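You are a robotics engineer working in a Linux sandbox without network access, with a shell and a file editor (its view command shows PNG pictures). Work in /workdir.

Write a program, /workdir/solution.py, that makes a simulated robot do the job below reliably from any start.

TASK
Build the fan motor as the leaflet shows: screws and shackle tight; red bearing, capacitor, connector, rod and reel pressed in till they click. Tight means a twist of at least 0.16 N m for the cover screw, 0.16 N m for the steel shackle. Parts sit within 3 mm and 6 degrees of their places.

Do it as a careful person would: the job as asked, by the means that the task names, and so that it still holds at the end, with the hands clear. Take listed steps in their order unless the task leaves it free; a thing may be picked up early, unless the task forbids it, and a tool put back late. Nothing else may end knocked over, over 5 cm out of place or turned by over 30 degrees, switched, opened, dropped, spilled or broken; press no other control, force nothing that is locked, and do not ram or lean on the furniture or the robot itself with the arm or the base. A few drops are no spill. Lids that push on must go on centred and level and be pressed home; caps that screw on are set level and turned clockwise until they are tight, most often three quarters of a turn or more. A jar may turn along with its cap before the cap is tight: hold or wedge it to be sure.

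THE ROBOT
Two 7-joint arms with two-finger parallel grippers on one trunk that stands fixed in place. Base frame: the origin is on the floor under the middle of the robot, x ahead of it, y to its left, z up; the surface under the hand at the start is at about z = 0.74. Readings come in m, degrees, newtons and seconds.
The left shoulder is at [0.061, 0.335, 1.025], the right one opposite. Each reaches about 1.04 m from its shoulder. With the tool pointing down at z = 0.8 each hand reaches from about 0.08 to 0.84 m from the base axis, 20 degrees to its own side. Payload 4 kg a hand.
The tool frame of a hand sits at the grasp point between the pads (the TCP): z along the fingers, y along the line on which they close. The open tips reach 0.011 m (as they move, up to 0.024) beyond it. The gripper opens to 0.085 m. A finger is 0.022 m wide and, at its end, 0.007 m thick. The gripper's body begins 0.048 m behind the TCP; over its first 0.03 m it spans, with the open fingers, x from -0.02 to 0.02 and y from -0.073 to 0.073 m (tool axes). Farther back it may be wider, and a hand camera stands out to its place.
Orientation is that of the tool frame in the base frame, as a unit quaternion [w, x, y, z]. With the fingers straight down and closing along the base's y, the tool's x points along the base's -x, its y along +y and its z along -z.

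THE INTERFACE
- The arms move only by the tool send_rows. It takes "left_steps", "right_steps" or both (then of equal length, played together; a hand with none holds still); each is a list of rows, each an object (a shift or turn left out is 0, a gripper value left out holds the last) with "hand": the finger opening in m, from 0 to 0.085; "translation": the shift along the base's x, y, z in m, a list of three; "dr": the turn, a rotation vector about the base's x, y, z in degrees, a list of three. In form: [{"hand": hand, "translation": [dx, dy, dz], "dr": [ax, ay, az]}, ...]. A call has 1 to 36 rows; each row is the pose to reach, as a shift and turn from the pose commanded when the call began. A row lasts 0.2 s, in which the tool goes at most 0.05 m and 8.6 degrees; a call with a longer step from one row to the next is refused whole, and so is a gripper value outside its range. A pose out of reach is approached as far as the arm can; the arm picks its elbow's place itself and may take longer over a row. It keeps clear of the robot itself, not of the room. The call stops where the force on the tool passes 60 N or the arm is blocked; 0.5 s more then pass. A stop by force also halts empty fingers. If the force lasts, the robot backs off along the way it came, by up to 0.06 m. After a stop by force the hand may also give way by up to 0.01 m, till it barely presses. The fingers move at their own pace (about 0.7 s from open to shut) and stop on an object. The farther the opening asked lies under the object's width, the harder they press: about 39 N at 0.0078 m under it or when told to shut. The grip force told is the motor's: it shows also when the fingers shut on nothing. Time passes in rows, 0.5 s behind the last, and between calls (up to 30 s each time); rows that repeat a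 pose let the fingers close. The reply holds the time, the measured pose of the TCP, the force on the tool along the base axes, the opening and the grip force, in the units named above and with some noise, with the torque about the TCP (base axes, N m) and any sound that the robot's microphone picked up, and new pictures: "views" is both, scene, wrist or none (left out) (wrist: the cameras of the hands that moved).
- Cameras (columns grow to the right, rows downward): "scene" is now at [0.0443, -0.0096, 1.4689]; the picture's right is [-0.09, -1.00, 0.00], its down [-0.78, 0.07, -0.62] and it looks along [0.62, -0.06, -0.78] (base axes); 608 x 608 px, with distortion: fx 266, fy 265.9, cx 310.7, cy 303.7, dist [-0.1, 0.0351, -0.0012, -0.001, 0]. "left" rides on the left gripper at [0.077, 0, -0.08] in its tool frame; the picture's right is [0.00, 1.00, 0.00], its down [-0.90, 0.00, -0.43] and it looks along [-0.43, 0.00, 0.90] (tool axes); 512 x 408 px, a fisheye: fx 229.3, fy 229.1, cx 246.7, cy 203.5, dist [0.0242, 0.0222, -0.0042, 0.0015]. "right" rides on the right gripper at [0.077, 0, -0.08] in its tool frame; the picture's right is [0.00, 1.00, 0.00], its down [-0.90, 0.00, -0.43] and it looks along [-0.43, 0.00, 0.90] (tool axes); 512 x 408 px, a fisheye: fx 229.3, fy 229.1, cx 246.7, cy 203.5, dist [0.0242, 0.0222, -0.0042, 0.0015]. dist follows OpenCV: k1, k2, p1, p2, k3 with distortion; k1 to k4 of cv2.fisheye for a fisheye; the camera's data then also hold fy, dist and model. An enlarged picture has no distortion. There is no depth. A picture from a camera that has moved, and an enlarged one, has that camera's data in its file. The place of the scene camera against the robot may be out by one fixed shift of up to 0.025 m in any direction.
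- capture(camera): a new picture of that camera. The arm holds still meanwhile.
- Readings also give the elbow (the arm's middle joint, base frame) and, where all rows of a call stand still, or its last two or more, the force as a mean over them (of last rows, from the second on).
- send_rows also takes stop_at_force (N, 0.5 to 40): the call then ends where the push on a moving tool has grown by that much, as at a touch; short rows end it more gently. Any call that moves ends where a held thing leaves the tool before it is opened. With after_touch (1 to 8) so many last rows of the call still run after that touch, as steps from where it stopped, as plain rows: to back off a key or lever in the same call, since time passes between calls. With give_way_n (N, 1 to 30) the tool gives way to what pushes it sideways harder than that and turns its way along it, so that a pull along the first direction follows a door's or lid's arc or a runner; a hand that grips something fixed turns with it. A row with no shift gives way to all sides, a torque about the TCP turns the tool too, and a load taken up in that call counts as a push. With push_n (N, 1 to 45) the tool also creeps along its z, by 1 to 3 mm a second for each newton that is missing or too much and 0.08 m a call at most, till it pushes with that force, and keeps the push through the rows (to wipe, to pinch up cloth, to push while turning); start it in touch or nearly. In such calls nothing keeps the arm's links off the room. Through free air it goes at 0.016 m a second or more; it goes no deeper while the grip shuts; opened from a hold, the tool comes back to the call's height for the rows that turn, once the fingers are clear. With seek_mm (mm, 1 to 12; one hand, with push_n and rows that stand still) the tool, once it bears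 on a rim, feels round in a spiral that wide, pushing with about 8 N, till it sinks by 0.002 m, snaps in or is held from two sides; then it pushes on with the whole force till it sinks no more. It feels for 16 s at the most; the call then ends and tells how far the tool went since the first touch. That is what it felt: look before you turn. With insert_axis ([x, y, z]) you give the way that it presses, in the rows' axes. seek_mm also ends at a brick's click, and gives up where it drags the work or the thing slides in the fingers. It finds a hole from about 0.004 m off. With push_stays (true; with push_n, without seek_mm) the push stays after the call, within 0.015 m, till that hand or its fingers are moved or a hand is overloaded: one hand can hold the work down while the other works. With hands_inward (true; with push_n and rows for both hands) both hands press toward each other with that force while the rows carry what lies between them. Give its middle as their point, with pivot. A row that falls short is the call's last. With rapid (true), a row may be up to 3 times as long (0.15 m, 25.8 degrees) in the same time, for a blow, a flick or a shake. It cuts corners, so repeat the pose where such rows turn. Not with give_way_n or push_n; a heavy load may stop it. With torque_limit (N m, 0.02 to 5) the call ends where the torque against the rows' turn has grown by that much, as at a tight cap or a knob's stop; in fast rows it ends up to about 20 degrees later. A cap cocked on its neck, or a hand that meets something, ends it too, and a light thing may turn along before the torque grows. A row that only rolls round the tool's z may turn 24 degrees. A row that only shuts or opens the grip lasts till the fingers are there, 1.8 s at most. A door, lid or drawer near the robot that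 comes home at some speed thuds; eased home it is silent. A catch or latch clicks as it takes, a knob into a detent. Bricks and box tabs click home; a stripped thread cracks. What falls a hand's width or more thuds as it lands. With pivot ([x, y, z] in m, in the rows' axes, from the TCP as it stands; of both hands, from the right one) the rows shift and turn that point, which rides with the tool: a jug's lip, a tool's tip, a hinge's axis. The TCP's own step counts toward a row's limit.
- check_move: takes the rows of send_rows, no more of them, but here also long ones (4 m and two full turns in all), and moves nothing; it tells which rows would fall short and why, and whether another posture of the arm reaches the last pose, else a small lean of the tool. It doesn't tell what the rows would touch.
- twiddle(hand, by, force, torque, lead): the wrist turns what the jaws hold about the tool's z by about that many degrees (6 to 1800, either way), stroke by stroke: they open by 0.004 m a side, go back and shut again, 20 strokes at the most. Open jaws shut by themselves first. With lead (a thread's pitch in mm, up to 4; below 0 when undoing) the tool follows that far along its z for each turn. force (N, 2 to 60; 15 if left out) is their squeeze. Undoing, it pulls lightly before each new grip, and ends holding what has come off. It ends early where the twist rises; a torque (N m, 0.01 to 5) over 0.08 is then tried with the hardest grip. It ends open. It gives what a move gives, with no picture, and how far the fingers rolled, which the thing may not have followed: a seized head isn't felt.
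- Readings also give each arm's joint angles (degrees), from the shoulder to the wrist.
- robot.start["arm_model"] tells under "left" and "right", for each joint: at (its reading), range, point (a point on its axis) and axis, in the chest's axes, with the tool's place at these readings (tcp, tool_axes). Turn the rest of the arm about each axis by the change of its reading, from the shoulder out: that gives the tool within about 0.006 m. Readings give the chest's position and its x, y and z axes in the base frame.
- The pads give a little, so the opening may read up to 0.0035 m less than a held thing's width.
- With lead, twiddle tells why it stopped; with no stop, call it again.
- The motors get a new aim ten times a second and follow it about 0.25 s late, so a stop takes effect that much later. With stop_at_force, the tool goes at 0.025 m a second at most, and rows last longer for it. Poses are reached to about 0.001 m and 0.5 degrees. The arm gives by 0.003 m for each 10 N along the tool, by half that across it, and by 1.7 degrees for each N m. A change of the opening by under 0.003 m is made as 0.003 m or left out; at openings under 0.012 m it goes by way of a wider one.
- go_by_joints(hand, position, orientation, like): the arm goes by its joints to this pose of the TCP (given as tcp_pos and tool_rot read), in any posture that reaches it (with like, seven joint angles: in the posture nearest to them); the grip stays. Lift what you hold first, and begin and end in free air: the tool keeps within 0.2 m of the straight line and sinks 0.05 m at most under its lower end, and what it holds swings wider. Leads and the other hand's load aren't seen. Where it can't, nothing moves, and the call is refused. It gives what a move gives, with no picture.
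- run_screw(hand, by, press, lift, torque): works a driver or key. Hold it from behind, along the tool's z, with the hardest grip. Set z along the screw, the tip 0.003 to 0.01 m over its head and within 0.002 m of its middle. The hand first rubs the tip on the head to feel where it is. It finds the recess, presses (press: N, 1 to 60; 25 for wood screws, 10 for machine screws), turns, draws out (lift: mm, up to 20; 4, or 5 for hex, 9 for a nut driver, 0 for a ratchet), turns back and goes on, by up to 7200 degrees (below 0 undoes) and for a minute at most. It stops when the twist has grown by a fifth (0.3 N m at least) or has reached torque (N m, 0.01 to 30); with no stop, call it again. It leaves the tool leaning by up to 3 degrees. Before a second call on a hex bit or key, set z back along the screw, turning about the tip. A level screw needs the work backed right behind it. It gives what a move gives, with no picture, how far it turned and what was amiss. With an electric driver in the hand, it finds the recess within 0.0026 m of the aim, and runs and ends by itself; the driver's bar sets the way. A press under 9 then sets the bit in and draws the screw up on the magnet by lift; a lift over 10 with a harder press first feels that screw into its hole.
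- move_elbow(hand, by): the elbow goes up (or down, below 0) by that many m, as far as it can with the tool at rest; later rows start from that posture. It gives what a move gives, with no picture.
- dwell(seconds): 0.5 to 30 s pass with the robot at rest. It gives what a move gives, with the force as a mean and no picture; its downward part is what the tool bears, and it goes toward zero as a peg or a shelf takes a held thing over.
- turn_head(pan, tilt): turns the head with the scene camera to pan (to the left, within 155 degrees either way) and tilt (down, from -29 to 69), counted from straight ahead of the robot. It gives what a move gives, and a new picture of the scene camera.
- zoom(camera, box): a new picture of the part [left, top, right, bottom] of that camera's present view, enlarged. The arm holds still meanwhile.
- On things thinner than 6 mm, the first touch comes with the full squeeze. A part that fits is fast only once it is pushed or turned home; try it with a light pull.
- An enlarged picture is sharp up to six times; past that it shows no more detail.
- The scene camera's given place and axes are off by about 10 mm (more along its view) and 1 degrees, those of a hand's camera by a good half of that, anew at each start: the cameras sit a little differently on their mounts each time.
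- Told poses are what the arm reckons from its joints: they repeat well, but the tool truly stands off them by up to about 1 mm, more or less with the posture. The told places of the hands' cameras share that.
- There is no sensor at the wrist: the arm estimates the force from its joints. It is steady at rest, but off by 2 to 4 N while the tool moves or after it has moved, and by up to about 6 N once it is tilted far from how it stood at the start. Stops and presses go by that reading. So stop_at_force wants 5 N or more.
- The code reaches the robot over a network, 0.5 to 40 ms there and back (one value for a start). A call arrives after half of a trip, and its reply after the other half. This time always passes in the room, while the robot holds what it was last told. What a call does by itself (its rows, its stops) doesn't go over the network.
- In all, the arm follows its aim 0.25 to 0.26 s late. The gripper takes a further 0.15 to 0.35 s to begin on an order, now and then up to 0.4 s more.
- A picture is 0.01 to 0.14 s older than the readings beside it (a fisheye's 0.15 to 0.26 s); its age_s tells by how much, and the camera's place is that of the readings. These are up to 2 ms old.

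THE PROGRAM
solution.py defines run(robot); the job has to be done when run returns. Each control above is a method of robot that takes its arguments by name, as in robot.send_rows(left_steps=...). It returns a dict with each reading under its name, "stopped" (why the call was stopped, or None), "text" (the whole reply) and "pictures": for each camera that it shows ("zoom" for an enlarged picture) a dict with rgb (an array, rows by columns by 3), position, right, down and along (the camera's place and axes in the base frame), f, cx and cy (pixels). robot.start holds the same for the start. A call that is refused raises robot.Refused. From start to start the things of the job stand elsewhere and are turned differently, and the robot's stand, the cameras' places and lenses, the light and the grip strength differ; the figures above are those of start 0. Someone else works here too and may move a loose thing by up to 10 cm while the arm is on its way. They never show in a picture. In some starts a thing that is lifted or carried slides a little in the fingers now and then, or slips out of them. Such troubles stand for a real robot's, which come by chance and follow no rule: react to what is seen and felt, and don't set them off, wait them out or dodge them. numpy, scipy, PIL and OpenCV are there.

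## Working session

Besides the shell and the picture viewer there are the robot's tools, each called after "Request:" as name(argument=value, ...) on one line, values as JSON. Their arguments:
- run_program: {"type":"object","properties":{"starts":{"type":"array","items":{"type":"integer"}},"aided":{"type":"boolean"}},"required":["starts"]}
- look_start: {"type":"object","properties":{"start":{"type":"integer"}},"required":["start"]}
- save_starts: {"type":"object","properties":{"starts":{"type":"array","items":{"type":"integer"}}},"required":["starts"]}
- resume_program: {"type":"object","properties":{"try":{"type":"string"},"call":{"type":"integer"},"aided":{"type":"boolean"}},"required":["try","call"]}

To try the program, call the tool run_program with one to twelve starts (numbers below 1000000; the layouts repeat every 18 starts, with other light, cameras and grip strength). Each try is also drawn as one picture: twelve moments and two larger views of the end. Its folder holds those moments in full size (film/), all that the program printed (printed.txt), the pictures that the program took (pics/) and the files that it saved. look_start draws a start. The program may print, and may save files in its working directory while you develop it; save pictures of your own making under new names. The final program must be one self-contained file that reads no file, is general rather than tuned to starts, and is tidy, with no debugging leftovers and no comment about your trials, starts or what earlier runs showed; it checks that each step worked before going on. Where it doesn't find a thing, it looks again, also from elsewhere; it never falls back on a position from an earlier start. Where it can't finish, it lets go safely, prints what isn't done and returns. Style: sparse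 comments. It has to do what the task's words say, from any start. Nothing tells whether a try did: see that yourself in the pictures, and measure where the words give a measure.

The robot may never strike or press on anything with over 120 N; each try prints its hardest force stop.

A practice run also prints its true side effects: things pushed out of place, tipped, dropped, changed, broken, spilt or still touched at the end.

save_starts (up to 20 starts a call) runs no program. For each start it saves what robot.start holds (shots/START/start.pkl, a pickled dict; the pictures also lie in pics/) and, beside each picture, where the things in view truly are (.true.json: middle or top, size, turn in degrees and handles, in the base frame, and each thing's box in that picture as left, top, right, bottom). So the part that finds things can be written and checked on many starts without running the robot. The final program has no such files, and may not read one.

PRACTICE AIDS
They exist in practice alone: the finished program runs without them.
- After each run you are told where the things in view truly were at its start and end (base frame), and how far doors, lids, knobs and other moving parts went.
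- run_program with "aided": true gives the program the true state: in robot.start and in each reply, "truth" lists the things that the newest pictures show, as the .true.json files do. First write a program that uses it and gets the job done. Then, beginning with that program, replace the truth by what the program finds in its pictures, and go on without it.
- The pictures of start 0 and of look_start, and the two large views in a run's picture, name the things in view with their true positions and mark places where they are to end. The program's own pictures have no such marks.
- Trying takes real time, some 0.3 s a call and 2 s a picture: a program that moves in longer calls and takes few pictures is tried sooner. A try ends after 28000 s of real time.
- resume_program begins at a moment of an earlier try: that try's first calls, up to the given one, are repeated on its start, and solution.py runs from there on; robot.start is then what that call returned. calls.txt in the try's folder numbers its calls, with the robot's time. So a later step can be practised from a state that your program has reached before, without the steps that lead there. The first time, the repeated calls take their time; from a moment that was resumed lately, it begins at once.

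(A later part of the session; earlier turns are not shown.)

```bash
cd /workdir; cat src/e_bench.py src/f_find.py
```

```text
# ---------------------------------------------------------------- the bench

ROOM = (790, -680)  # how far to the left and to the right of the board's middle the walls may begin
TIPS = [np.array([turn(turn(Z, a) @ X, by) for a in range(0, 360, 30)]) for by in (6, 2, 0.6)]


class Relief:
    """Heights on a grid of millimetres."""

    def __init__(self, corner, heights):
        self.corner, self.heights = corner, heights
        self.wider = {}

    @staticmethod
    def of(triangles):
        normals = unit(normals_of(triangles))
        order = np.argsort(triangles[..., 2].mean(1))
        order = order[normals[order, 2] > 0.02]
        triangles, normals = triangles[order], normals[order]
        corner = np.floor(triangles[..., :2].min((0, 1))).astype(int)
        cells = triangles[..., 1::-1] - corner[::-1]
        numbers = paint(cells, (cells.max((0, 1)) + 2).astype(int))
        x, y = np.indices(numbers.shape) + corner[:, None, None]
        a, b, c = (np.c_[-normals[:, :2], np.einsum("ij,ij->i", normals, triangles[:, 0])] / normals[:, 2:]).T
        heights = np.minimum(a[numbers] * x + b[numbers] * y + c[numbers], triangles[..., 2].max(1)[numbers])
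        return Relief(corner, np.where(numbers < 0, 0, heights).astype(np.float32))

    def raised(self, patches):
        heights = self.heights.copy()
        for patch in patches:
            low = patch.corner - self.corner
            high = low + patch.heights.shape
            if (low >= 0).all() and (high <= heights.shape).all():
                piece = heights[low[0]:high[0], low[1]:high[1]]
                np.maximum(piece, patch.heights, out=piece)
        return Relief(self.corner, heights)

    def widened(self, by):
        if by and by not in self.wider:
            last = (by - 1) % 3 + 1
            disc = (np.hypot(*np.mgrid[-last:last + 1, -last:last + 1]) <= last + 0.3).astype(np.uint8)
            self.wider[by] = Relief(self.corner, cv2.dilate(self.widened(by - last).heights, disc))
        return self.wider.get(by, self)

    def at(self, points):
        rows, columns = (np.clip((points[..., k] - float(self.corner[k] - 0.5)).astype(np.int32), 0, size - 1)
                         for k, size in enumerate(self.heights.shape))
        return self.heights.ravel()[rows * self.heights.shape[1] + columns]

    def gap(self, points):
        """How far each cloud of points could sink."""
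        return (points[..., 2] - self.at(points)).min(-1)

    def is_level(self, place, radius):
        return np.ptp(self.at(place + np.mgrid[-1:1:15j, -1:1:15j, 0:1].reshape(3, -1).T * radius)) < 1

    def rest(self, shape, R, place):
        """The pose into which a thing tips while its middle stays over a place."""
        points = shape.skin - shape.middle
        place = flat(place)
        gap = self.gap(points @ R.T + place)
        for tips in TIPS:
            for _ in range(8):
                gaps = self.gap(points @ (tips @ R).transpose(0, 2, 1) + place)
                if gaps.max() < gap + 0.01:
                    break
                R, gap = tips[gaps.argmax()] @ R, gaps.max()
        return Pose(place - gap * Z - R @ shape.middle, R)


class Bench:
    """What is known of the things on the table."""

    def __init__(self, board):
        self.places = {"board": board}
        self.patches = {}
        table = np.full((1300, 1700), board.p[2] - 12, np.float32)
        table[:, :850 + ROOM[1]] = table[:, 850 + ROOM[0]:] = 1600
        self.table = Relief(board.p[:2].astype(int) - (600, 850), table)
        self.backdrop = None

    @property
    def board(self):
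        return self.places["board"]

    def find_backdrop(self, views):
        """Marks the leaflet and what lies beyond the table's front edge."""
        self.places["leaflet"] = refine(views, SHAPES["leaflet"], self.places["leaflet"], 16, (1e4, 1e4, 0, 0, 0, 1e4), rounds=9)
        grid = self.board(np.mgrid[-165:-320:-1, -380:380:10, -12:-11].transpose(1, 2, 3, 0)[:, :, 0])
        wood = np.max([view.sample(view.mask("wood"), grid) for view in views], 0).mean(1)
        edge = -164 - np.flatnonzero(wood >= 0.5 * wood.max())[-1]
        floor = box(edge - 400, edge, -800, 800, -13, -12)
        tent = moved(prism([(-280, 0), (4, 0), (-135, 275)], -216, 216), Pose(R=turn(Z, 180) @ turn(X, 90)))
        self.backdrop = [split(self.board(floor.triangles), 4), split(self.places["leaflet"](tent.triangles), 3)]

    def triangles(self, *without):
        """All that may hide a thing. The board is taken a little low, so that it hides nothing that lies on it."""
        return [(pose - 1.5 * Z * (name == "board"))(SHAPES[name].triangles)
                for name, pose in self.places.items() if name not in without]

    def relief(self, *without):
        for name, pose in self.places.items():
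            if self.patches.get(name, (None,))[0] is not pose:
                self.patches[name] = pose, Relief.of((pose - 8 * X * (name == "leaflet"))(SHAPES[name].triangles))
        return self.table.raised(self.patches[name][1] for name in self.places if name not in without)
# ---------------------------------------------------------------- finding things

STANDING, ON_SIDE, ON_BACK, OVERTURNED = np.eye(3), turn(Y, 90), turn(X, 90), turn(Y, 180)

# Colours (the first one is searched for), the radii of that patch, and each resting face with its range of yaw.
Looks = namedtuple("Looks", "colours radii faces")
LOOKS = {
    "cover": Looks(("cream",), (0, 80), ((STANDING, 120),)),
    "stator": Looks(("copper", "grey"), (25, 58), ((STANDING, 1),)),
    "canopy": Looks(("brown", "dark brown"), (0, 50), ((STANDING, 1), (ON_SIDE, 360))),
    "ring": Looks(("white", "grey"), (60, 75), ((STANDING, 1),)),
    "bracket": Looks(("white", "grey"), (0, 42), ((STANDING, 360),)),
    "rod": Looks(("dark brown", "brown", "grey"), (0, 14), ((STANDING, 1), (ON_SIDE, 360))),
    "driver": Looks(("orange", "grey"), (0, 12), ((ON_SIDE, 360),)),
    "capacitor": Looks(("yellow",), (0, 17), ((STANDING, 180), (ON_BACK, 180), (ON_SIDE, 180))),
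    "connector": Looks(("green", "brass"), (0, 12), ((STANDING, 180), (ON_BACK, 180), (ON_SIDE, 180))),
    "red bearing": Looks(("red", "grey"), (8, 14), ((STANDING, 1), (ON_SIDE, 180))),
    "blue bearing": Looks(("blue", "grey"), (9, 15), ((STANDING, 1), (ON_SIDE, 180))),
    "spacer": Looks(("brass",), (6, 12), ((STANDING, 1), (ON_SIDE, 180))),
    "reel": Looks(("black", "grey"), (0, 14), ((ON_SIDE, 180),)),
    "shackle": Looks(("grey",), (0, 17), ((STANDING, 180), (ON_SIDE, 360), (ON_BACK, 360), (OVERTURNED, 180))),
    **dict.fromkeys(SCREWS, Looks(("grey",), (0, 5), ((ON_SIDE, 360), (OVERTURNED, 1)))),
}
LIKELY = 0.36


def likeness(piece, name, pose):
    """How well a pose explains the edges and the colours of a picture; about 1 for a plain match."""
    outline = piece.covered(pose(SHAPES[name].triangles))
    inside, coloured = outline & (piece.votes != 0), piece.votes > 0
    near = cv2.distanceTransform((~inside).astype(np.uint8), cv2.DIST_L2, 3) < 7 * piece.scale(pose.p)
    overlap = (inside & coloured).sum() / max((inside | coloured & near).sum(), 0.7 * outline.sum(), 1)
    return (min(support([piece], SHAPES[name], pose, 0.4), 1.3) + overlap) / 2


def right_way_up(views, name, pose, before):
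    """Turns a box end for end where the dots of its top, or else what was known before, say so."""
    shape = SHAPES[name]
    other = pose.turned(turn(pose.R[:, 1], 180), pose(shape.middle))
    facing, view, shown = max(((unit(v.camera.p - q(shape.middle)) @ q.R[:, 2], v, q) for v in views for q in (pose, other)),
                              key=lambda option: option[0])
    on, beside = (shown([(x, side * y, shape.high[2]) for x in DOTS[name] for side in (-1, 1)]) for y in (0.5, 4.3))
    if facing < 0.3 or not view.sees(np.vstack([on, beside])).all():
        return pose if pose.R[:, 2] @ before.R[:, 2] > 0 else other
    difference = view.sample(view.tones(), on[None])[0] - view.sample(view.tones(), beside[None])[0]
    dotted = np.median(np.linalg.norm(difference, axis=1)) > 0.3
    return shown if dotted else (other if shown is pose else pose)


class Finder:
    def __init__(self, bench):
        self.bench = bench

    def votes(self, view, name, colours, by_all):
        """1 where a picture has the colours, -1 where not, and 0 on other things, or only on those of like colours."""
        alike = set(LOOKS[name].colours)
        others = [pose(SHAPES[other].triangles) for other, pose in self.bench.places.items()
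                  if other not in (name, "board") and (by_all or other in LOOKS and alike & set(LOOKS[other].colours))]
        explained = cv2.dilate(view.covered(np.concatenate([view.hand, *others])).astype(np.uint8), np.ones((5, 5), np.uint8))
        floor, leaflet = map(view.covered, self.bench.backdrop)
        mask = view.mask(*colours) & ~leaflet & ~(floor & view.mask("grey", "cream"))
        return (2 * mask.astype(np.float32) - 1) * (explained == 0)

    def sightings(self, views, name, by_all):
        """Places where the views show an unexplained patch of the thing's colour, best first."""
        (inner, outer), middle = LOOKS[name].radii, self.bench.board.p
        cell, ground, found, places = max(1, outer / 14), self.bench.relief(name), [], []
        reach = int((1.5 * outer + 4) / cell)
        r = np.hypot(*np.mgrid[-reach:reach + 1, -reach:reach + 1]) * cell
        core = (r >= inner) & (r <= outer)
        kernel = (core - 0.35 * ((r > 1.15 * outer + 2) & (r < reach * cell) | (r < 0.8 * inner))) / core.sum()
        z = middle[2] + min(SHAPES[name].middle[2], LOOKS[name].radii[1], 35)
        for view in views:
            corners = view.on_plane([(0, 0), (0, view.size[1]), (view.size[0], 0), view.size], z)[:, :2]
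            low, high = np.clip([corners.min(0), corners.max(0)], middle[:2] - (350, 590), middle[:2] + (450, 590))
            if min(high - low) < 20:
                continue
            grid = np.mgrid[low[0]:high[0]:cell, low[1]:high[1]:cell, z:z + 1].transpose(1, 2, 3, 0)[:, :, 0]
            shine = 1 + 2 * np.clip(view.tones()[..., 2], 0, 1)
            patch = shine * (self.votes(view, name, LOOKS[name].colours[:1], by_all) > 0)
            response = cv2.filter2D(view.sample(patch, grid), -1, kernel, borderType=cv2.BORDER_CONSTANT)
            peaks = (response > 0.15) & (response == cv2.dilate(response, np.ones((reach, reach), np.uint8)))
            for strength, place in zip(response[peaks], grid[peaks]):
                lower = view.on_plane(view.project(place), z - 12)
                found.append((strength, lower if ground.at(lower) < middle[2] - 6 else place))
        for _, place in sorted(found, key=lambda f: -f[0]):
            if all(norm(place - other) > 0.6 * outer + 5 for other in places):
                places.append(place)
        return places

    def rests(self, name, place, ground):
        """The poses in which a thing may lie at about a place."""
        shape, poses = SHAPES[name], []
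        level, step = ground.is_level(place, shape.radius + 3), 5 if shape.radius > 100 else 12
        for face, span in LOOKS[name].faces:
            for yaw in range(0, span, step):
                if level and yaw:
                    poses.append(poses[-1].turned(turn(Z, step), poses[-1](shape.middle)))
                    continue
                tried = []
                for shift in [0 * X] if level else [0 * X, 6 * X, -6 * X, 6 * Y, -6 * Y]:
                    pose = ground.rest(shape, turn(Z, yaw) @ face, place + shift)
                    if all(angle(pose.R[2], other.R[2]) > 7 or abs(pose.p[2] - other.p[2]) > 4 for other in tried):
                        tried.append(pose)
                poses += tried
        for hole in self.holes(name, place, 12):
            poses += [Pose(hole)] + [Pose(hole + Z, turn(Z, yaw) @ turn(Y, by)) for by in (24, 42) for yaw in range(0, 360, 30)]
        return poses

    def holes(self, name, place, reach):
        """Where the foot of a screw would be in the holes near a place."""
        holes = list(self.bench.board(STRIP_HOLES))
        if "cover" in self.bench.places:
            holes += [self.bench.places["cover"](ear.p) for ear in EARS]
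        return [hole for hole in holes if name in SCREWS and norm(flat(hole - place)) < reach]

    def in_hole(self, name, pose):
        return pose.tilt < 50 and bool(self.holes(name, pose.p, 4))

    def piece(self, view, name, place, span):
        piece = view.around(place, SHAPES[name].radius + span + 4, self.bench.triangles(name))
        piece.votes = self.votes(piece, name, LOOKS[name].colours, False)
        return piece

    def best_pieces(self, views, name, place, span):
        """The best piece of picture from each of the two best standpoints."""
        radius = min(SHAPES[name].radius, 95)
        probes = place + radius * np.array([turn(Z, a) @ X * r for a in range(0, 360, 45) for r in (0.4, 1)])
        others, ranked, chosen = self.bench.triangles(name), [], []
        for view in views:
            if view.sees(probes).mean() > 0.4:
                shown = view.around(place, radius + 10, others).sees(probes).mean()
                ranked.append((shown ** 4 * view.scale(place) * unit(view.camera.p - place)[2] ** 3, shown, view))
        for _, shown, view in sorted(ranked, key=lambda r: -r[0]):
            if not chosen or shown > 0.8 and norm(view.camera.p - chosen[0].camera.p) > 50:
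                chosen.append(view)
        return [self.piece(view, name, place, span) for view in chosen[:2]]

    def fit(self, pieces, name, place, span, guesses=()):
        """The likeness and the pose of a thing within span of a place in the first piece."""
        shape, ground, first, best = SHAPES[name], self.bench.relief(name), pieces[0], (0, None)
        poses = [pose + flat(first.on_plane(first.project(place), pose(shape.middle)[2]) - pose(shape.middle))
                 for pose in self.rests(name, place, ground)]
        ranked = sweep(first, shape, poses + list(guesses), span, np.clip(shape.radius / 25, 0.4, 2))
        for _, pose in ranked[:8]:
            pose = refine([first], shape, pose, 1 + shape.radius / 25, (1e3, 1e3, 0, 0, 0, 1e3), rounds=4)
            rested = refine([first], shape, ground.rest(shape, pose.R, pose(shape.middle)), 1.5,
                            (1e3, 1e3, 0, 0, 0, 1e3), rounds=4)
            in_hole = self.in_hole(name, pose)
            misplaced = pose.tilt / 8 if in_hole else min(norm(rested(shape.middle) - pose(shape.middle)), 10)
            for candidate, penalty in ((pose, 0.015 * misplaced), (rested, 0))[:2 - in_hole]:
                fits = [candidate] + [refine([piece], shape, candidate, 2.5, (1e3, 1e3, 1e3, 0, 0, 1e3), rounds=4)
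                                      for piece in pieces[1:]]
                scores = [likeness(piece, name, fit) for piece, fit in zip(pieces, fits)]
                score = np.average(scores, weights=(2, 1)[:len(scores)]) - penalty
                best = max(best, (score, candidate), key=lambda b: b[0])
        return best

    def study(self, views, name):
        """Fits a known thing anew in close views, the first from above; False if it is not there."""
        shape, places, before = SHAPES[name], self.bench.places, self.bench.places[name]
        place, span = before(shape.middle), 7 + 0.15 * shape.radius
        others = self.bench.triangles("board")
        nearby = [view.around(place, shape.radius + 35, others) for view in views]
        places["board"] = refine(nearby, SHAPES["board"], places["board"], 4, (1e5, 1e5, 1e3, 3, 3, 1e4))
        pieces = [self.piece(view, name, place, span) for view in views]
        score, pose = self.fit(pieces, name, place, span, [before])
        if score < LIKELY:
            return False
        resting = refine(pieces, shape, pose, 1.5, (1e3, 1e3, 0, 0, 0, 20))
        level = self.bench.relief(name).is_level(pose(shape.middle), shape.radius + 3)
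        if not level and not (pose.tilt < 5 and self.in_hole(name, pose)):
            free = refine(pieces, shape, pose, 2 + shape.radius / 25, (0.02, 0.02, 0, 0, 0, 0.5), rounds=9)
            resting = free if support(pieces, shape, free) > 1.07 * support(pieces, shape, resting) else resting
        places[name] = right_way_up(pieces, name, resting, before) if name in DOTS else resting
        return True

    def find(self, views, name, least=LIKELY, by_all=True, avoid=()):
        """Looks for a thing in the views and notes where it is."""
        self.bench.places.pop(name, None)
        span, best = 6 + 0.3 * SHAPES[name].radius, (least, None)
        places = [p for p in self.sightings(views, name, by_all) if all(norm(flat(p - q)) > span + 4 for q in avoid)]
        for place in places[:14]:
            pieces = self.best_pieces(views, name, place, span)
            best = max(best, self.fit(pieces, name, place, span) if pieces else best, key=lambda b: b[0])
            if best[0] > 0.7:
                break
        if best[1] is not None:
            self.bench.places[name] = best[1]
        return best[0]
```

```bash
cd /workdir; cat src/g_plan.py src/h_look.py
```

```text
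# ---------------------------------------------------------------- grasps and paths

# The tool's pose in the thing's frame; a grasp that is not final only serves to lay the thing down anew.
Grasps = namedtuple("Grasps", "R p width cost final")
Plan = namedtuple("Plan", "arm name grasp width start target final")
ALL_ROUND = range(-180, 180, 10)


def pinches(width, centre, half, depths, leans=(0,), sideways=(0,), R=np.eye(3), final=range(-180, 180)):
    """Grasps that close along y of R on a patch of contact. Depths are those of the tips past its centre."""
    contacts = np.mgrid[-1:1:7j, 0:1, -1:1:9j].reshape(3, -1).T * (half[0], 0, half[1])
    for lean, aside, depth in itertools.product(leans, sideways, depths):
        tool = turn(Y, lean) @ DOWN
        x, _, z = (contacts @ tool).T
        share = np.clip(np.minimum(11 - abs(x - aside), depth - z) / 2.5, 0, 1).mean()
        if share > (0.15 if half[0] else 0.3):
            place = centre + R @ tool @ (aside, 0, depth - finger_tip(width))
            yield R @ tool, place, width, 3 * (1 - share) ** 2 + (aside / 15) ** 2, lean in final and share > 0.3


def grasps(*groups):
    return Grasps(*map(np.array, zip(*itertools.chain(*groups))))


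def spread(*offsets):
    return (0, *offsets, *(-offset for offset in offsets))


def box_grasps(x, y, z):
    options = dict(depths=(-4, -1, 2, 5, 8, 11), sideways=spread(3, 6, 10, 15))
    return grasps(pinches(2 * x, z * Z, (y, z), leans=ALL_ROUND, R=turn(Z, 90), final=(0,), **options),
                  pinches(2 * y, z * Z, (x, z), leans=ALL_ROUND, final=(), **options),
                  pinches(2 * z, z * Z, (x, y), leans=ALL_ROUND[::3], R=ON_BACK, final=(), **options))


def race_grasps(width, height):
    return grasps(pinches(width, height / 2 * Z, (0, height / 2 - 0.5), (1, 2, 3.2), range(-100, 101, 10),
                          spread(4, 7), final=(-10, 0, 10)))


def stem_grasps(width, centre, half, depths):
    return grasps(pinches(width, centre * Z, (0, half), depths),
                  pinches(width, centre * Z, (0, half), (3, 6), [a for a in range(-110, 111, 10) if abs(a) > 20], final=()))


GRASPS = {
    "red bearing": race_grasps(32, 10),
    "blue bearing": race_grasps(35, 11),
    "spacer": race_grasps(22.8, 8),
    "ring": grasps(*(pinches(12.7, (0, 67.6, 7), (0, 7), (1, 3), R=turn(Z, a)) for a in (0, 180))),
    "stator": stem_grasps(14.8, 79, 13, (13,)),
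    "cover": grasps(*(pinches(48.2, 30 * Z, (0, 5), (4.3,), R=turn(Z, a)) for a in range(0, 120, 15))),
    "bracket": grasps(*(pinches(23.2, 14.4 * Z, (0, 4), (4,), R=turn(Z, a)) for a in (-90, 90))),
    "capacitor": box_grasps(18, 8.5, 13),
    "connector": box_grasps(14, 6.5, 9),
    "rod": stem_grasps(20.5, 105, 10, (10,)),
    "canopy": stem_grasps(35.8, 71, 7, (7,)),
    "shackle": grasps(pinches(29, 34 * Z, (12, 14), (12,), R=turn(Z, 90)),
                      *(pinches(width, 26 * Z, (13, 14), (-1, 2, 5, 8, 11), ALL_ROUND, spread(3, 6, 10, 15), R, ())
                        for width, R in ((29, turn(Z, 90)), (29.8, np.eye(3))))),
    "reel": grasps(pinches(33.4, 18 * Z, (0, 9), (4, 7), (60, 70, 80, 90, 100, 110, 120), final=(90,))),
    "driver": grasps(*(pinches(28.4, 124 * Z, (0, 9), (4, 6, 8, 10), (-90,), R=turn(Z, a)) for a in spread(11))),
    **dict.fromkeys(SCREWS, grasps(
        pinches(9, 13.5 * Z, (0, 1.5), np.arange(2, 5.1, 0.6), range(-180, 180, 5), spread(2, 4, 5, 6, 7, 8), final=range(-50, 51)),
        pinches(4.8, 5 * Z, (0, 4), (1.8, 2.6), (-110, -100, -90, 90, 100, 110), spread(2, 4, 6, 8), final=()),
        pinches(16, 8 * Z, (0, 2), (2, 3), range(-180, 180, 10), spread(4, 7), ON_BACK, ()))),
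}


def spins(count):
    return np.array([turn(Z, 360 * i / count) for i in range(count)])


# The turns about its middle that leave a thing looking the same.
SYMMETRIES = {name: spins(24) for name in GRASPS}
SYMMETRIES.update(cover=spins(3), bracket=spins(1), capacitor=spins(2), connector=spins(2), shackle=spins(2), driver=spins(1),
                  reel=np.concatenate([spins(24), spins(24) @ OVERTURNED]))


def levelled(name, pose):
    """The same pose, spun so that the y axis of a round thing lies level."""
    if len(SYMMETRIES[name]) < 24 and name != "driver" or min(pose.tilt, 180 - pose.tilt) < 2:
        return pose
    y = unit(np.cross(Z, pose.R[:, 2]))
    return Pose(pose.p, np.c_[np.cross(y, pose.R[:, 2]), y, pose.R[:, 2]])


def clearance(ground, R, p, width, play, thorough=True, slack=1):
    """How far the hand could sink at each of the tool's poses."""
    R, p = np.reshape(R, (-1, 3, 3)).transpose(0, 2, 1).astype(np.float32), np.reshape(p, (-1, 1, 3)).astype(np.float32)
    gaps = np.zeros(len(R))
    fingers, body = hand_points(round(float(width), 1), play, thorough)
    for first in range(0, len(R), 200):
        some = slice(first, first + 200)
        gaps[some] = np.minimum(ground.widened(slack).gap(fingers @ R[some] + p[some]),
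                                ground.widened(8 + slack).gap(body @ R[some] + p[some]) - 2)
    return gaps


def floor_margin(name):
    """The tips have to go right down to the floor for a screw."""
    return 0.15 if name in SCREWS else 1.25


def way_in(tool, height):
    """The pose from which the open fingers slide down on either side of a thing."""
    return tool + height * unit(Z - tool.R[2, 1] * tool.R[:, 1])


def path(arm, ground, start, goal, load=()):
    """Corners of a path that rises just enough to clear everything."""
    cloud = np.vstack([*(points[::3] for points in hand_points(0, 42)), *load])
    level = max(start.p[2], goal.p[2])
    poses = arm.route([goal.at_height(level)], 25, 12, start.at_height(level))
    level += max(0, 18 - min(ground.widened(18).gap(pose(cloud)) for pose in poses))
    if level > 1250:
        raise Trouble("there is no clear way")
    return [start.at_height(level), goal.at_height(level), goal]


class Holds:
    """The cost of each grasp on a thing in one of some poses, by arm, grasp and pose."""

    def __init__(self, arms, name, poses, ground, thorough, drop=0, watched=False):
        self.thorough, self.given = thorough, poses
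        table, middle = GRASPS[name], SHAPES[name].middle
        self.poses = [pose @ Pose(middle - R @ middle, R) for pose in poses for R in SYMMETRIES[name]]
        turns, places = np.array([q.R for q in self.poses]), np.array([q.p for q in self.poses]) + drop * Z
        lean = np.degrees(np.arccos(np.clip(-table.R[:, :, 2] @ turns[:, 2].T, -1, 1)))
        skew = np.degrees(np.arcsin(np.clip(abs(table.R[:, :, 1] @ turns[:, 2].T), 0, 1)))
        self.grasp, self.pose = np.nonzero((lean < 62) & (skew < (28 if thorough else 5)))
        self.R = turns[self.pose] @ table.R[self.grasp]
        self.p = places[self.pose] + np.einsum("kij,kj->ki", turns[self.pose], table.p[self.grasp])
        cost = ((lean / 45) ** 2 + (skew / 12) ** 2)[self.grasp, self.pose]
        if watched:
            steepness = self.R[:, 2] @ (0.6, 0, -0.8)
            cost += np.where(steepness > 0.42, 3 * np.maximum(0.8 - steepness, 0), np.inf)
        self.cost = cost + np.array([arm.strain(self.R, self.p) for arm in arms])
        checks = [(3, False, 1, np.inf)] + [(3, True, 1, np.inf), (6, True, 3, 1.0)] * thorough
        for width, (play, dense, slack, penalty) in itertools.product(np.unique(table.width), checks):
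            open_ = np.flatnonzero(np.isfinite(self.cost).any(0) & (table.width[self.grasp] == width))
            gaps = clearance(ground, self.R[open_], self.p[open_], width, play, dense, slack)
            self.cost[:, open_[gaps < floor_margin(name) + 0.3 * (not thorough)]] += penalty
        self.count = len(table.cost)

    def best(self):
        """The least cost by arm and grasp."""
        least = np.full((2, self.count), np.inf)
        for side in range(2):
            np.minimum.at(least[side], self.grasp, self.cost[side])
        return least

    def choose(self, side, grasp, like=None):
        options = np.flatnonzero(self.grasp == grasp)
        turning = 0 if like is None else 0.3 * (3 - np.einsum("kij,ij->k", self.R[options], like))
        return options[np.argmin(self.cost[side, options] + turning)]

    def forbid(self, side, option):
        self.cost[side, np.einsum("kij,ij->k", self.R, self.R[option]) > 2.93] = np.inf


def free_places(ground, board, radius, count):
    """Places on the board with the most level room round them."""
    free = (abs(ground.heights - board.p[2]) < 0.7).astype(np.uint8)
    room, places = cv2.distanceTransform(free, cv2.DIST_L2, 3), []
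    x, y = np.indices(room.shape) + (ground.corner - board.p[:2])[:, None, None]
    score = np.where(room > radius + 12, np.minimum(room, radius + 50) - 0.06 * np.hypot(2 * x + 40, y), -np.inf)
    while len(places) < count and np.isfinite(score.max()):
        best = np.unravel_index(score.argmax(), score.shape)
        places.append(board.p + (x[best], y[best], 0))
        score[np.hypot(x - x[best], y - y[best]) < 110] = -np.inf
    return places


class Planner:
    """Finds a grasp that takes a thing to one of its seats, or else to a rest from which it gets there."""

    def __init__(self, arms, bench, name, seats, drop, preferred):
        self.arms, self.name, self.table = arms, name, GRASPS[name]
        self.board, self.ground = bench.board, bench.relief(name)
        self.start = Holds(arms, name, [levelled(name, bench.places[name])], self.ground, True, watched=True)
        self.seats = Holds(arms, name, seats, self.ground, True, drop)
        self.seats.cost[:, ~self.table.final[self.seats.grasp]] = np.inf
        self.own = self.table.cost + 0.6 * np.array([[arm is not preferred] for arm in arms])
        self.rests = None

    def list_rests(self):
        shape, self.rests = SHAPES[self.name], []
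        faces = [(face, span) for face, span in LOOKS[self.name].faces if face is not OVERTURNED]
        for place, (face, span) in itertools.product(free_places(self.ground, self.board, shape.radius, 4), faces):
            rest = self.ground.rest(shape, face, place) if face is not STANDING else Pose(place)
            for yaw in range(0, span if face is STANDING else 360, 30):
                pose = levelled(self.name, rest.turned(turn(Z, yaw), place))
                self.rests.append(Holds(self.arms, self.name, [pose], self.ground, False))

    def next_move(self):
        """The arm, the grasp and the holds at the end of the first move of the cheapest way."""
        while True:
            first, last = self.start.best() + self.own, self.seats.best()
            if self.rests is None and (first + last).min() > 7:
                self.list_rests()
            ends = [self.seats] + (self.rests or [])
            costs = np.array([last] + [rest.best() for rest in ends[1:]])
            onward = np.r_[0, np.full(len(ends) - 1, np.inf)]
            for _ in range(3):
                after = (costs + onward[:, None, None]).min(0) + self.table.cost
                onward[1:] = 4 + (costs[1:] + after).min((1, 2), initial=np.inf)
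            total = first + costs + onward[:, None, None]
            if not np.isfinite(total.min()):
                raise Trouble(f"no grasp takes the {self.name} to its place")
            end, side, grasp = np.unravel_index(total.argmin(), total.shape)
            if ends[end].thorough:
                return side, grasp, ends[end]
            self.rests[end - 1] = Holds(self.arms, self.name, ends[end].given, self.ground, True)

    def plan(self, make_ready, entry):
        for _ in range(25):
            side, index, end = self.next_move()
            arm, grasp = self.arms[side], Pose(self.table.p[index], self.table.R[index])
            source = self.start.choose(side, index)
            sink = end.choose(side, index, self.start.R[source])
            plan = Plan(arm, self.name, grasp, self.table.width[index], self.start.poses[self.start.pose[source]],
                        end.poses[end.pose[sink]], end is self.seats)
            make_ready(arm)
            pick, put = plan.start @ grasp, plan.target @ grasp
            corners, blame = [], (self.start, source)
            try:
                corners += path(arm, self.ground, arm.aim, way_in(pick, 45)) + [pick]
                if arm.reaches(corners):
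                    blame, load = (end, sink), [grasp.inv()(SHAPES[self.name].skin)]
                    corners += path(arm, self.ground, way_in(pick, 30), put + (entry * plan.final + 25) * Z, load) + [put]
                    if arm.reaches(corners):
                        return plan
            except Trouble:
                pass
            blame[0].forbid(side, blame[1])
        raise Trouble(f"no arm reaches the {self.name} and its place")
# ---------------------------------------------------------------- looking round

def board_in_scene(picture):
    """About where the middle of the green board is, from the scene camera."""
    view = View(picture)
    grid = np.mgrid[100:1000:4, -800:800:4, 750:751].transpose(1, 2, 3, 0)[:, :, 0].astype(float)
    pixels = cv2.projectPoints(view.camera.inv()(grid).reshape(-1, 1, 3), np.zeros(3), np.zeros(3), lens_matrix(picture),
                               np.array(picture["dist"], float))[0].reshape(*grid.shape[:2], 2)
    red, green, blue = np.log(cv2.remap(view.rgb, pixels.astype(np.float32), None, cv2.INTER_LINEAR) + 10.0).transpose(2, 0, 1)
    greenish = np.clip((green - red) * 4, 0, 1) * np.clip((green - blue) * 8 + 0.5, 0, 1)
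    inner, outer = (cv2.boxFilter(greenish, -1, size, normalize=False, borderType=cv2.BORDER_CONSTANT)
                    for size in ((195, 80), (215, 100)))
    return Pose(grid[np.unravel_index((2 * inner - outer).argmax(), inner.shape)])


class Workshop:
    """Both arms, and what they know of the bench."""

    def __init__(self, robot):
        readings = dict(robot.start)
        self.arms = [Arm(robot, side, readings) for side in ("left", "right")]
        self.mounted = ["base"]
        self.bench = self.finder = self.places = None

    def other(self, arm):
        return self.arms[arm is self.arms[0]]

    def arm_for(self, point):
        return self.arms[int(point[1] < 0.4 * self.bench.board.p[1])]

    def travel(self, arm, goal, width=None):
        load = [arm.load.pose(SHAPES[arm.load.name].skin)] if arm.load else []
        rise, *rest = path(arm, self.bench.relief(), arm.aim, goal, load)
        if width is not None and rise.p[2] > arm.aim.p[2] + 10:
            arm.move(rise)
        arm.move(rise, *rest, width=width, step=35 if arm.load else 45)

    def park(self, arm):
        if norm(arm.aim.p - arm.park.p) > 20:
            self.travel(arm, arm.park)

    def make_ready(self, arm):
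        self.park(self.other(arm))

    def begin(self):
        for arm in self.arms:
            arm.move(arm.pose.at_height(arm.park.p[2]), arm.park)
        scene = self.arms[0].call("capture", camera="scene")["pictures"]["scene"]
        base = board_in_scene(scene) @ BASE_ON_BOARD
        first = self.calibrate(self.arms[0], base)
        second = self.calibrate(self.arms[1], first)
        base = Pose((first.p + second.p) / 2, turn(Z, (first.yaw + second.yaw) / 2))
        for arm, wall in zip(self.arms, ROOM):
            arm.room = arm.sign * (base.p[1] + wall) - 130
        self.bench = Bench(base @ BASE_ON_BOARD.inv())
        self.finder, self.places = Finder(self.bench), self.bench.places
        self.places["base"] = base
        self.find_leaflet(scene)
        views = self.survey(0)
        self.places["board"] = refine(views, SHAPES["board"], self.bench.board, 5, (1e4, 1e4, 0, 0, 0, 1e4))
        self.bench.find_backdrop(views)
        self.find_all(views)

    def calibrate(self, arm, base):
        """Finds how a hand's camera sits, from views all round the lower cover."""
        shape, views = SHAPES["base"], []
        ahead = bearing_of(base.p - arm.shoulder) + 180
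        for roll, height, lean in ((0, 290, 0), (-110, 220, 22), (-110, 108, 0), (0, 108, 0), (110, 108, 0), (110, 220, 22)):
            R = tool_turn(ahead + roll) @ turn(Y, lean)
            goal = arm.seeing(base(shape.middle) - R @ arm.camera.R[:, 2] * height, R) if lean else Pose(base(height * Z), R)
            arm.move(goal, goal, width=85)
            views.append(arm.view(base(shape.middle), 105 if views else 170))
            if len(views) == 1:
                base = sweep(views[0], shape, [base], 70, 2)[0][1]
        base, arm.mount = calibrate(views, shape, base)
        if support(views, shape, base) < 0.3:
            raise Trouble("the lower cover is not to be seen")
        arm.tint = np.median(views[0].sample(views[0].tones(), base(np.c_[circle_of(360, 110), np.zeros(360)])[None])[0], 0)
        log("calibrated", arm.side, base.p, base.yaw, support(views, shape, base))  #dev
        level = Pose(arm.aim.p, tool_turn(tool_yaw(arm.aim.R)))
        arm.move(level.at_height(base.p[2] + 250), level.at_height(1050), arm.park)
        return base

    def find_leaflet(self, scene):
        """The scene camera's place is known only roughly, so the leaflet is measured against the board."""
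        board, shape = self.bench.board, SHAPES["leaflet"]
        box_ = window(scene, View(scene).camera.inv()(board((130, 0, 60))), 400)
        view = View(self.arms[0].call("zoom", camera="scene", box=box_)["pictures"]["zoom"])
        seen = sweep(view, SHAPES["board"], [board @ Pose(dz * Z) for dz in range(-40, 41, 10)], 70, 3)[0][1]
        seen = refine([view], SHAPES["board"], seen, 10, (0.1, 0.1, 0, 0, 0, 0))
        guesses = [seen @ Pose((228, 0, -12), turn(Z, yaw)) for yaw in range(-18, 19, 3)]
        brightness = view.tones()[..., 2]
        view.votes = np.where(brightness > np.percentile(brightness, 70), 0.3, -0.3).astype(np.float32)
        found = refine([view], shape, sweep(view, shape, guesses, 120, 3)[0][1], 8, (1e3, 1e3, 0, 0, 0, 1e3), seen.R)
        self.places["leaflet"] = board @ seen.inv() @ found
        log("leaflet", self.places["leaflet"].p - board.p, self.places["leaflet"].yaw, support([view], shape, found, 2))  #dev
        keep("leaflet", view, [("board", seen), ("leaflet", found)])  #dev

    def standpoints(self, arm, point, distance, slopes, dislike=lambda eyes: 0):
        """Poses with the fingers down from which the camera sees a point at these angles from the vertical."""
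        ground, options = self.bench.relief(), []
        for yaw, farther in itertools.product(range(0, 360, 30), (1, 1.2, 1.45, 1.8)):
            R = tool_turn(yaw)
            eyes = [point + distance * farther * turn(R[:, 1], -slope) @ Z for slope in slopes]
            poses = [arm.seeing(eye, R) for eye in eyes]
            turns, places = np.array([R] * len(poses)), np.array([pose.p for pose in poses])
            cost = arm.strain(turns, places).mean() + 3 * farther + abs(wrap(yaw - tool_yaw(arm.aim.R))) / 300
            if np.isfinite(cost) and clearance(ground, turns, places, 85, 0, slack=12).min() > 15:
                options.append((cost + dislike(eyes), poses))
        for _, poses in sorted(options, key=lambda option: option[0])[:6]:
            if arm.reaches(path(arm, ground, arm.aim, poses[0]) + poses[1:]):
                return poses
        raise Trouble("there is no standpoint for the camera")

    def overview(self, arm, point):
        self.make_ready(arm)
        self.travel(arm, self.standpoints(arm, point, 300, (4,))[0], 85)
        views = [arm.view(point, radius) for radius in (135, 240)]
        [keep("over", v, [], places=self.places, floor=self.bench.backdrop) for v in views]  #dev
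        return views

    def survey(self, round_):
        """Pictures of the whole table from above; each round takes other standpoints."""
        views, columns = [], ((0, 210, 420), (105, 315, 500))[round_ % 2]
        rows = ((-105, 100), (-160, 0, 130))[round_ % 2]
        for arm in self.arms:
            for i, y in enumerate(columns[::-1]):
                for x in rows[::1 if i % 2 else -1]:
                    if y or (x > 0) == (arm.sign > 0):
                        with contextlib.suppress(Trouble):
                            views += self.overview(arm, self.bench.board((x, arm.sign * y, 0)))
        return views

    def loose(self):
        held = [arm.load.name for arm in self.arms if arm.load]
        return [name for name in LOOKS if name not in self.mounted + held]

    def find_all(self, views):
        for name in self.loose():
            self.places.pop(name, None)
        for name in self.loose():
            score = self.finder.find(views, name)
            log("found", name, score, *told(self, name))  #dev

    def study(self, name):
        """Looks closely at a thing, from above and aslant; False if it is not where it was."""
        shape, pose = SHAPES[name], self.places[name]
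        point, others = pose(shape.middle), np.concatenate(self.bench.triangles(name))

        def dislike(eyes):
            covered = np.mean([hidden(pose(shape.skin[::6]), eye, others).mean() for eye in eyes])
            return 12 * covered - 3 * (name in DOTS) * abs(unit(eyes[1] - point) @ pose.R[:, 2])

        for arm in (self.arm_for(point), self.other(self.arm_for(point))):
            with contextlib.suppress(Trouble):
                self.make_ready(arm)
                views = []
                for standpoint in self.standpoints(arm, point, max(175, 130 + shape.radius), (5, 35), dislike):
                    self.travel(arm, standpoint, 85)
                    views.append(arm.view(point, shape.radius + 30))
                found = self.finder.study(views, name)
                log("study", name, found, *told(self, name))  #dev
                [keep("study", v, [(name, self.places[name])], name=name, places=self.places, before=pose) for v in views]  #dev
                return found
        return False

    def locate(self, name):
        """Finds a thing: where it was, then round about, then anywhere."""
        if name in self.places and self.study(name):
            return
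        last, middle = self.places.pop(name, None), SHAPES[name].middle
        for round_ in range(last is None, 4):
            if round_:
                views = self.survey(round_)
                self.find_all(views)
            else:
                point = np.r_[last(middle)[:2], self.bench.board.p[2]]
                views = self.overview(self.arm_for(point), point)
            mistaken = []
            for least, by_all in ((LIKELY, True), (LIKELY, False), (0.18, True), (0.18, True), (0.18, False)):
                score = self.finder.find(views, name, least, by_all, mistaken)
                log("sought", name, round_, least, by_all, score, *told(self, name))  #dev
                if name in self.places:
                    if self.study(name):
                        return
                    mistaken.append(self.places.pop(name)(middle))
        raise Trouble(f"the {name} is nowhere to be seen")

    def sight(self, arm, name, point, radius):
        """A picture in which everything but one thing counts as being in the way."""
        load = [(arm.pose @ arm.load.pose)(SHAPES[arm.load.name].triangles)] if arm.load and arm.load.name != name else []
        return arm.view(point, radius).around(point, 2 * radius, self.bench.triangles(name) + load)

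    def measure_motor(self, arm):
        anchor = "cover" if "cover" in self.mounted else "base"
        shape, before = SHAPES[anchor], self.places[anchor]
        view = self.sight(arm, anchor, before(shape.middle), 100)
        found = refine([view], shape, before, 4, (1e4, 1e4, 0.002, 0, 0, 2), rounds=8)
        log("  motor", found.p - before.p, found.yaw - before.yaw, support([view], shape, found))  #dev
        keep("motor", view, [(anchor, found)], before=before)  #dev
        for name in self.mounted:
            self.places[name] = found @ before.inv() @ self.places[name]

    def measure(self, arm, name, point, radius):
        """Measures a mounted part closely round a point."""
        view = self.sight(arm, name, point, radius)
        spin = 0.01 if name in ("bracket", "shackle") else 1e3
        found = refine([view], SHAPES[name], self.places[name], 2.2, (1e3, 1e3, spin, 0.05, 0.05, 100))
        log("  host", name, found.p - self.places[name].p, found.yaw, support([view], SHAPES[name], found))  #dev
        keep("host", view, [(name, found)], before=self.places[name])  #dev
        self.places[name] = found
```

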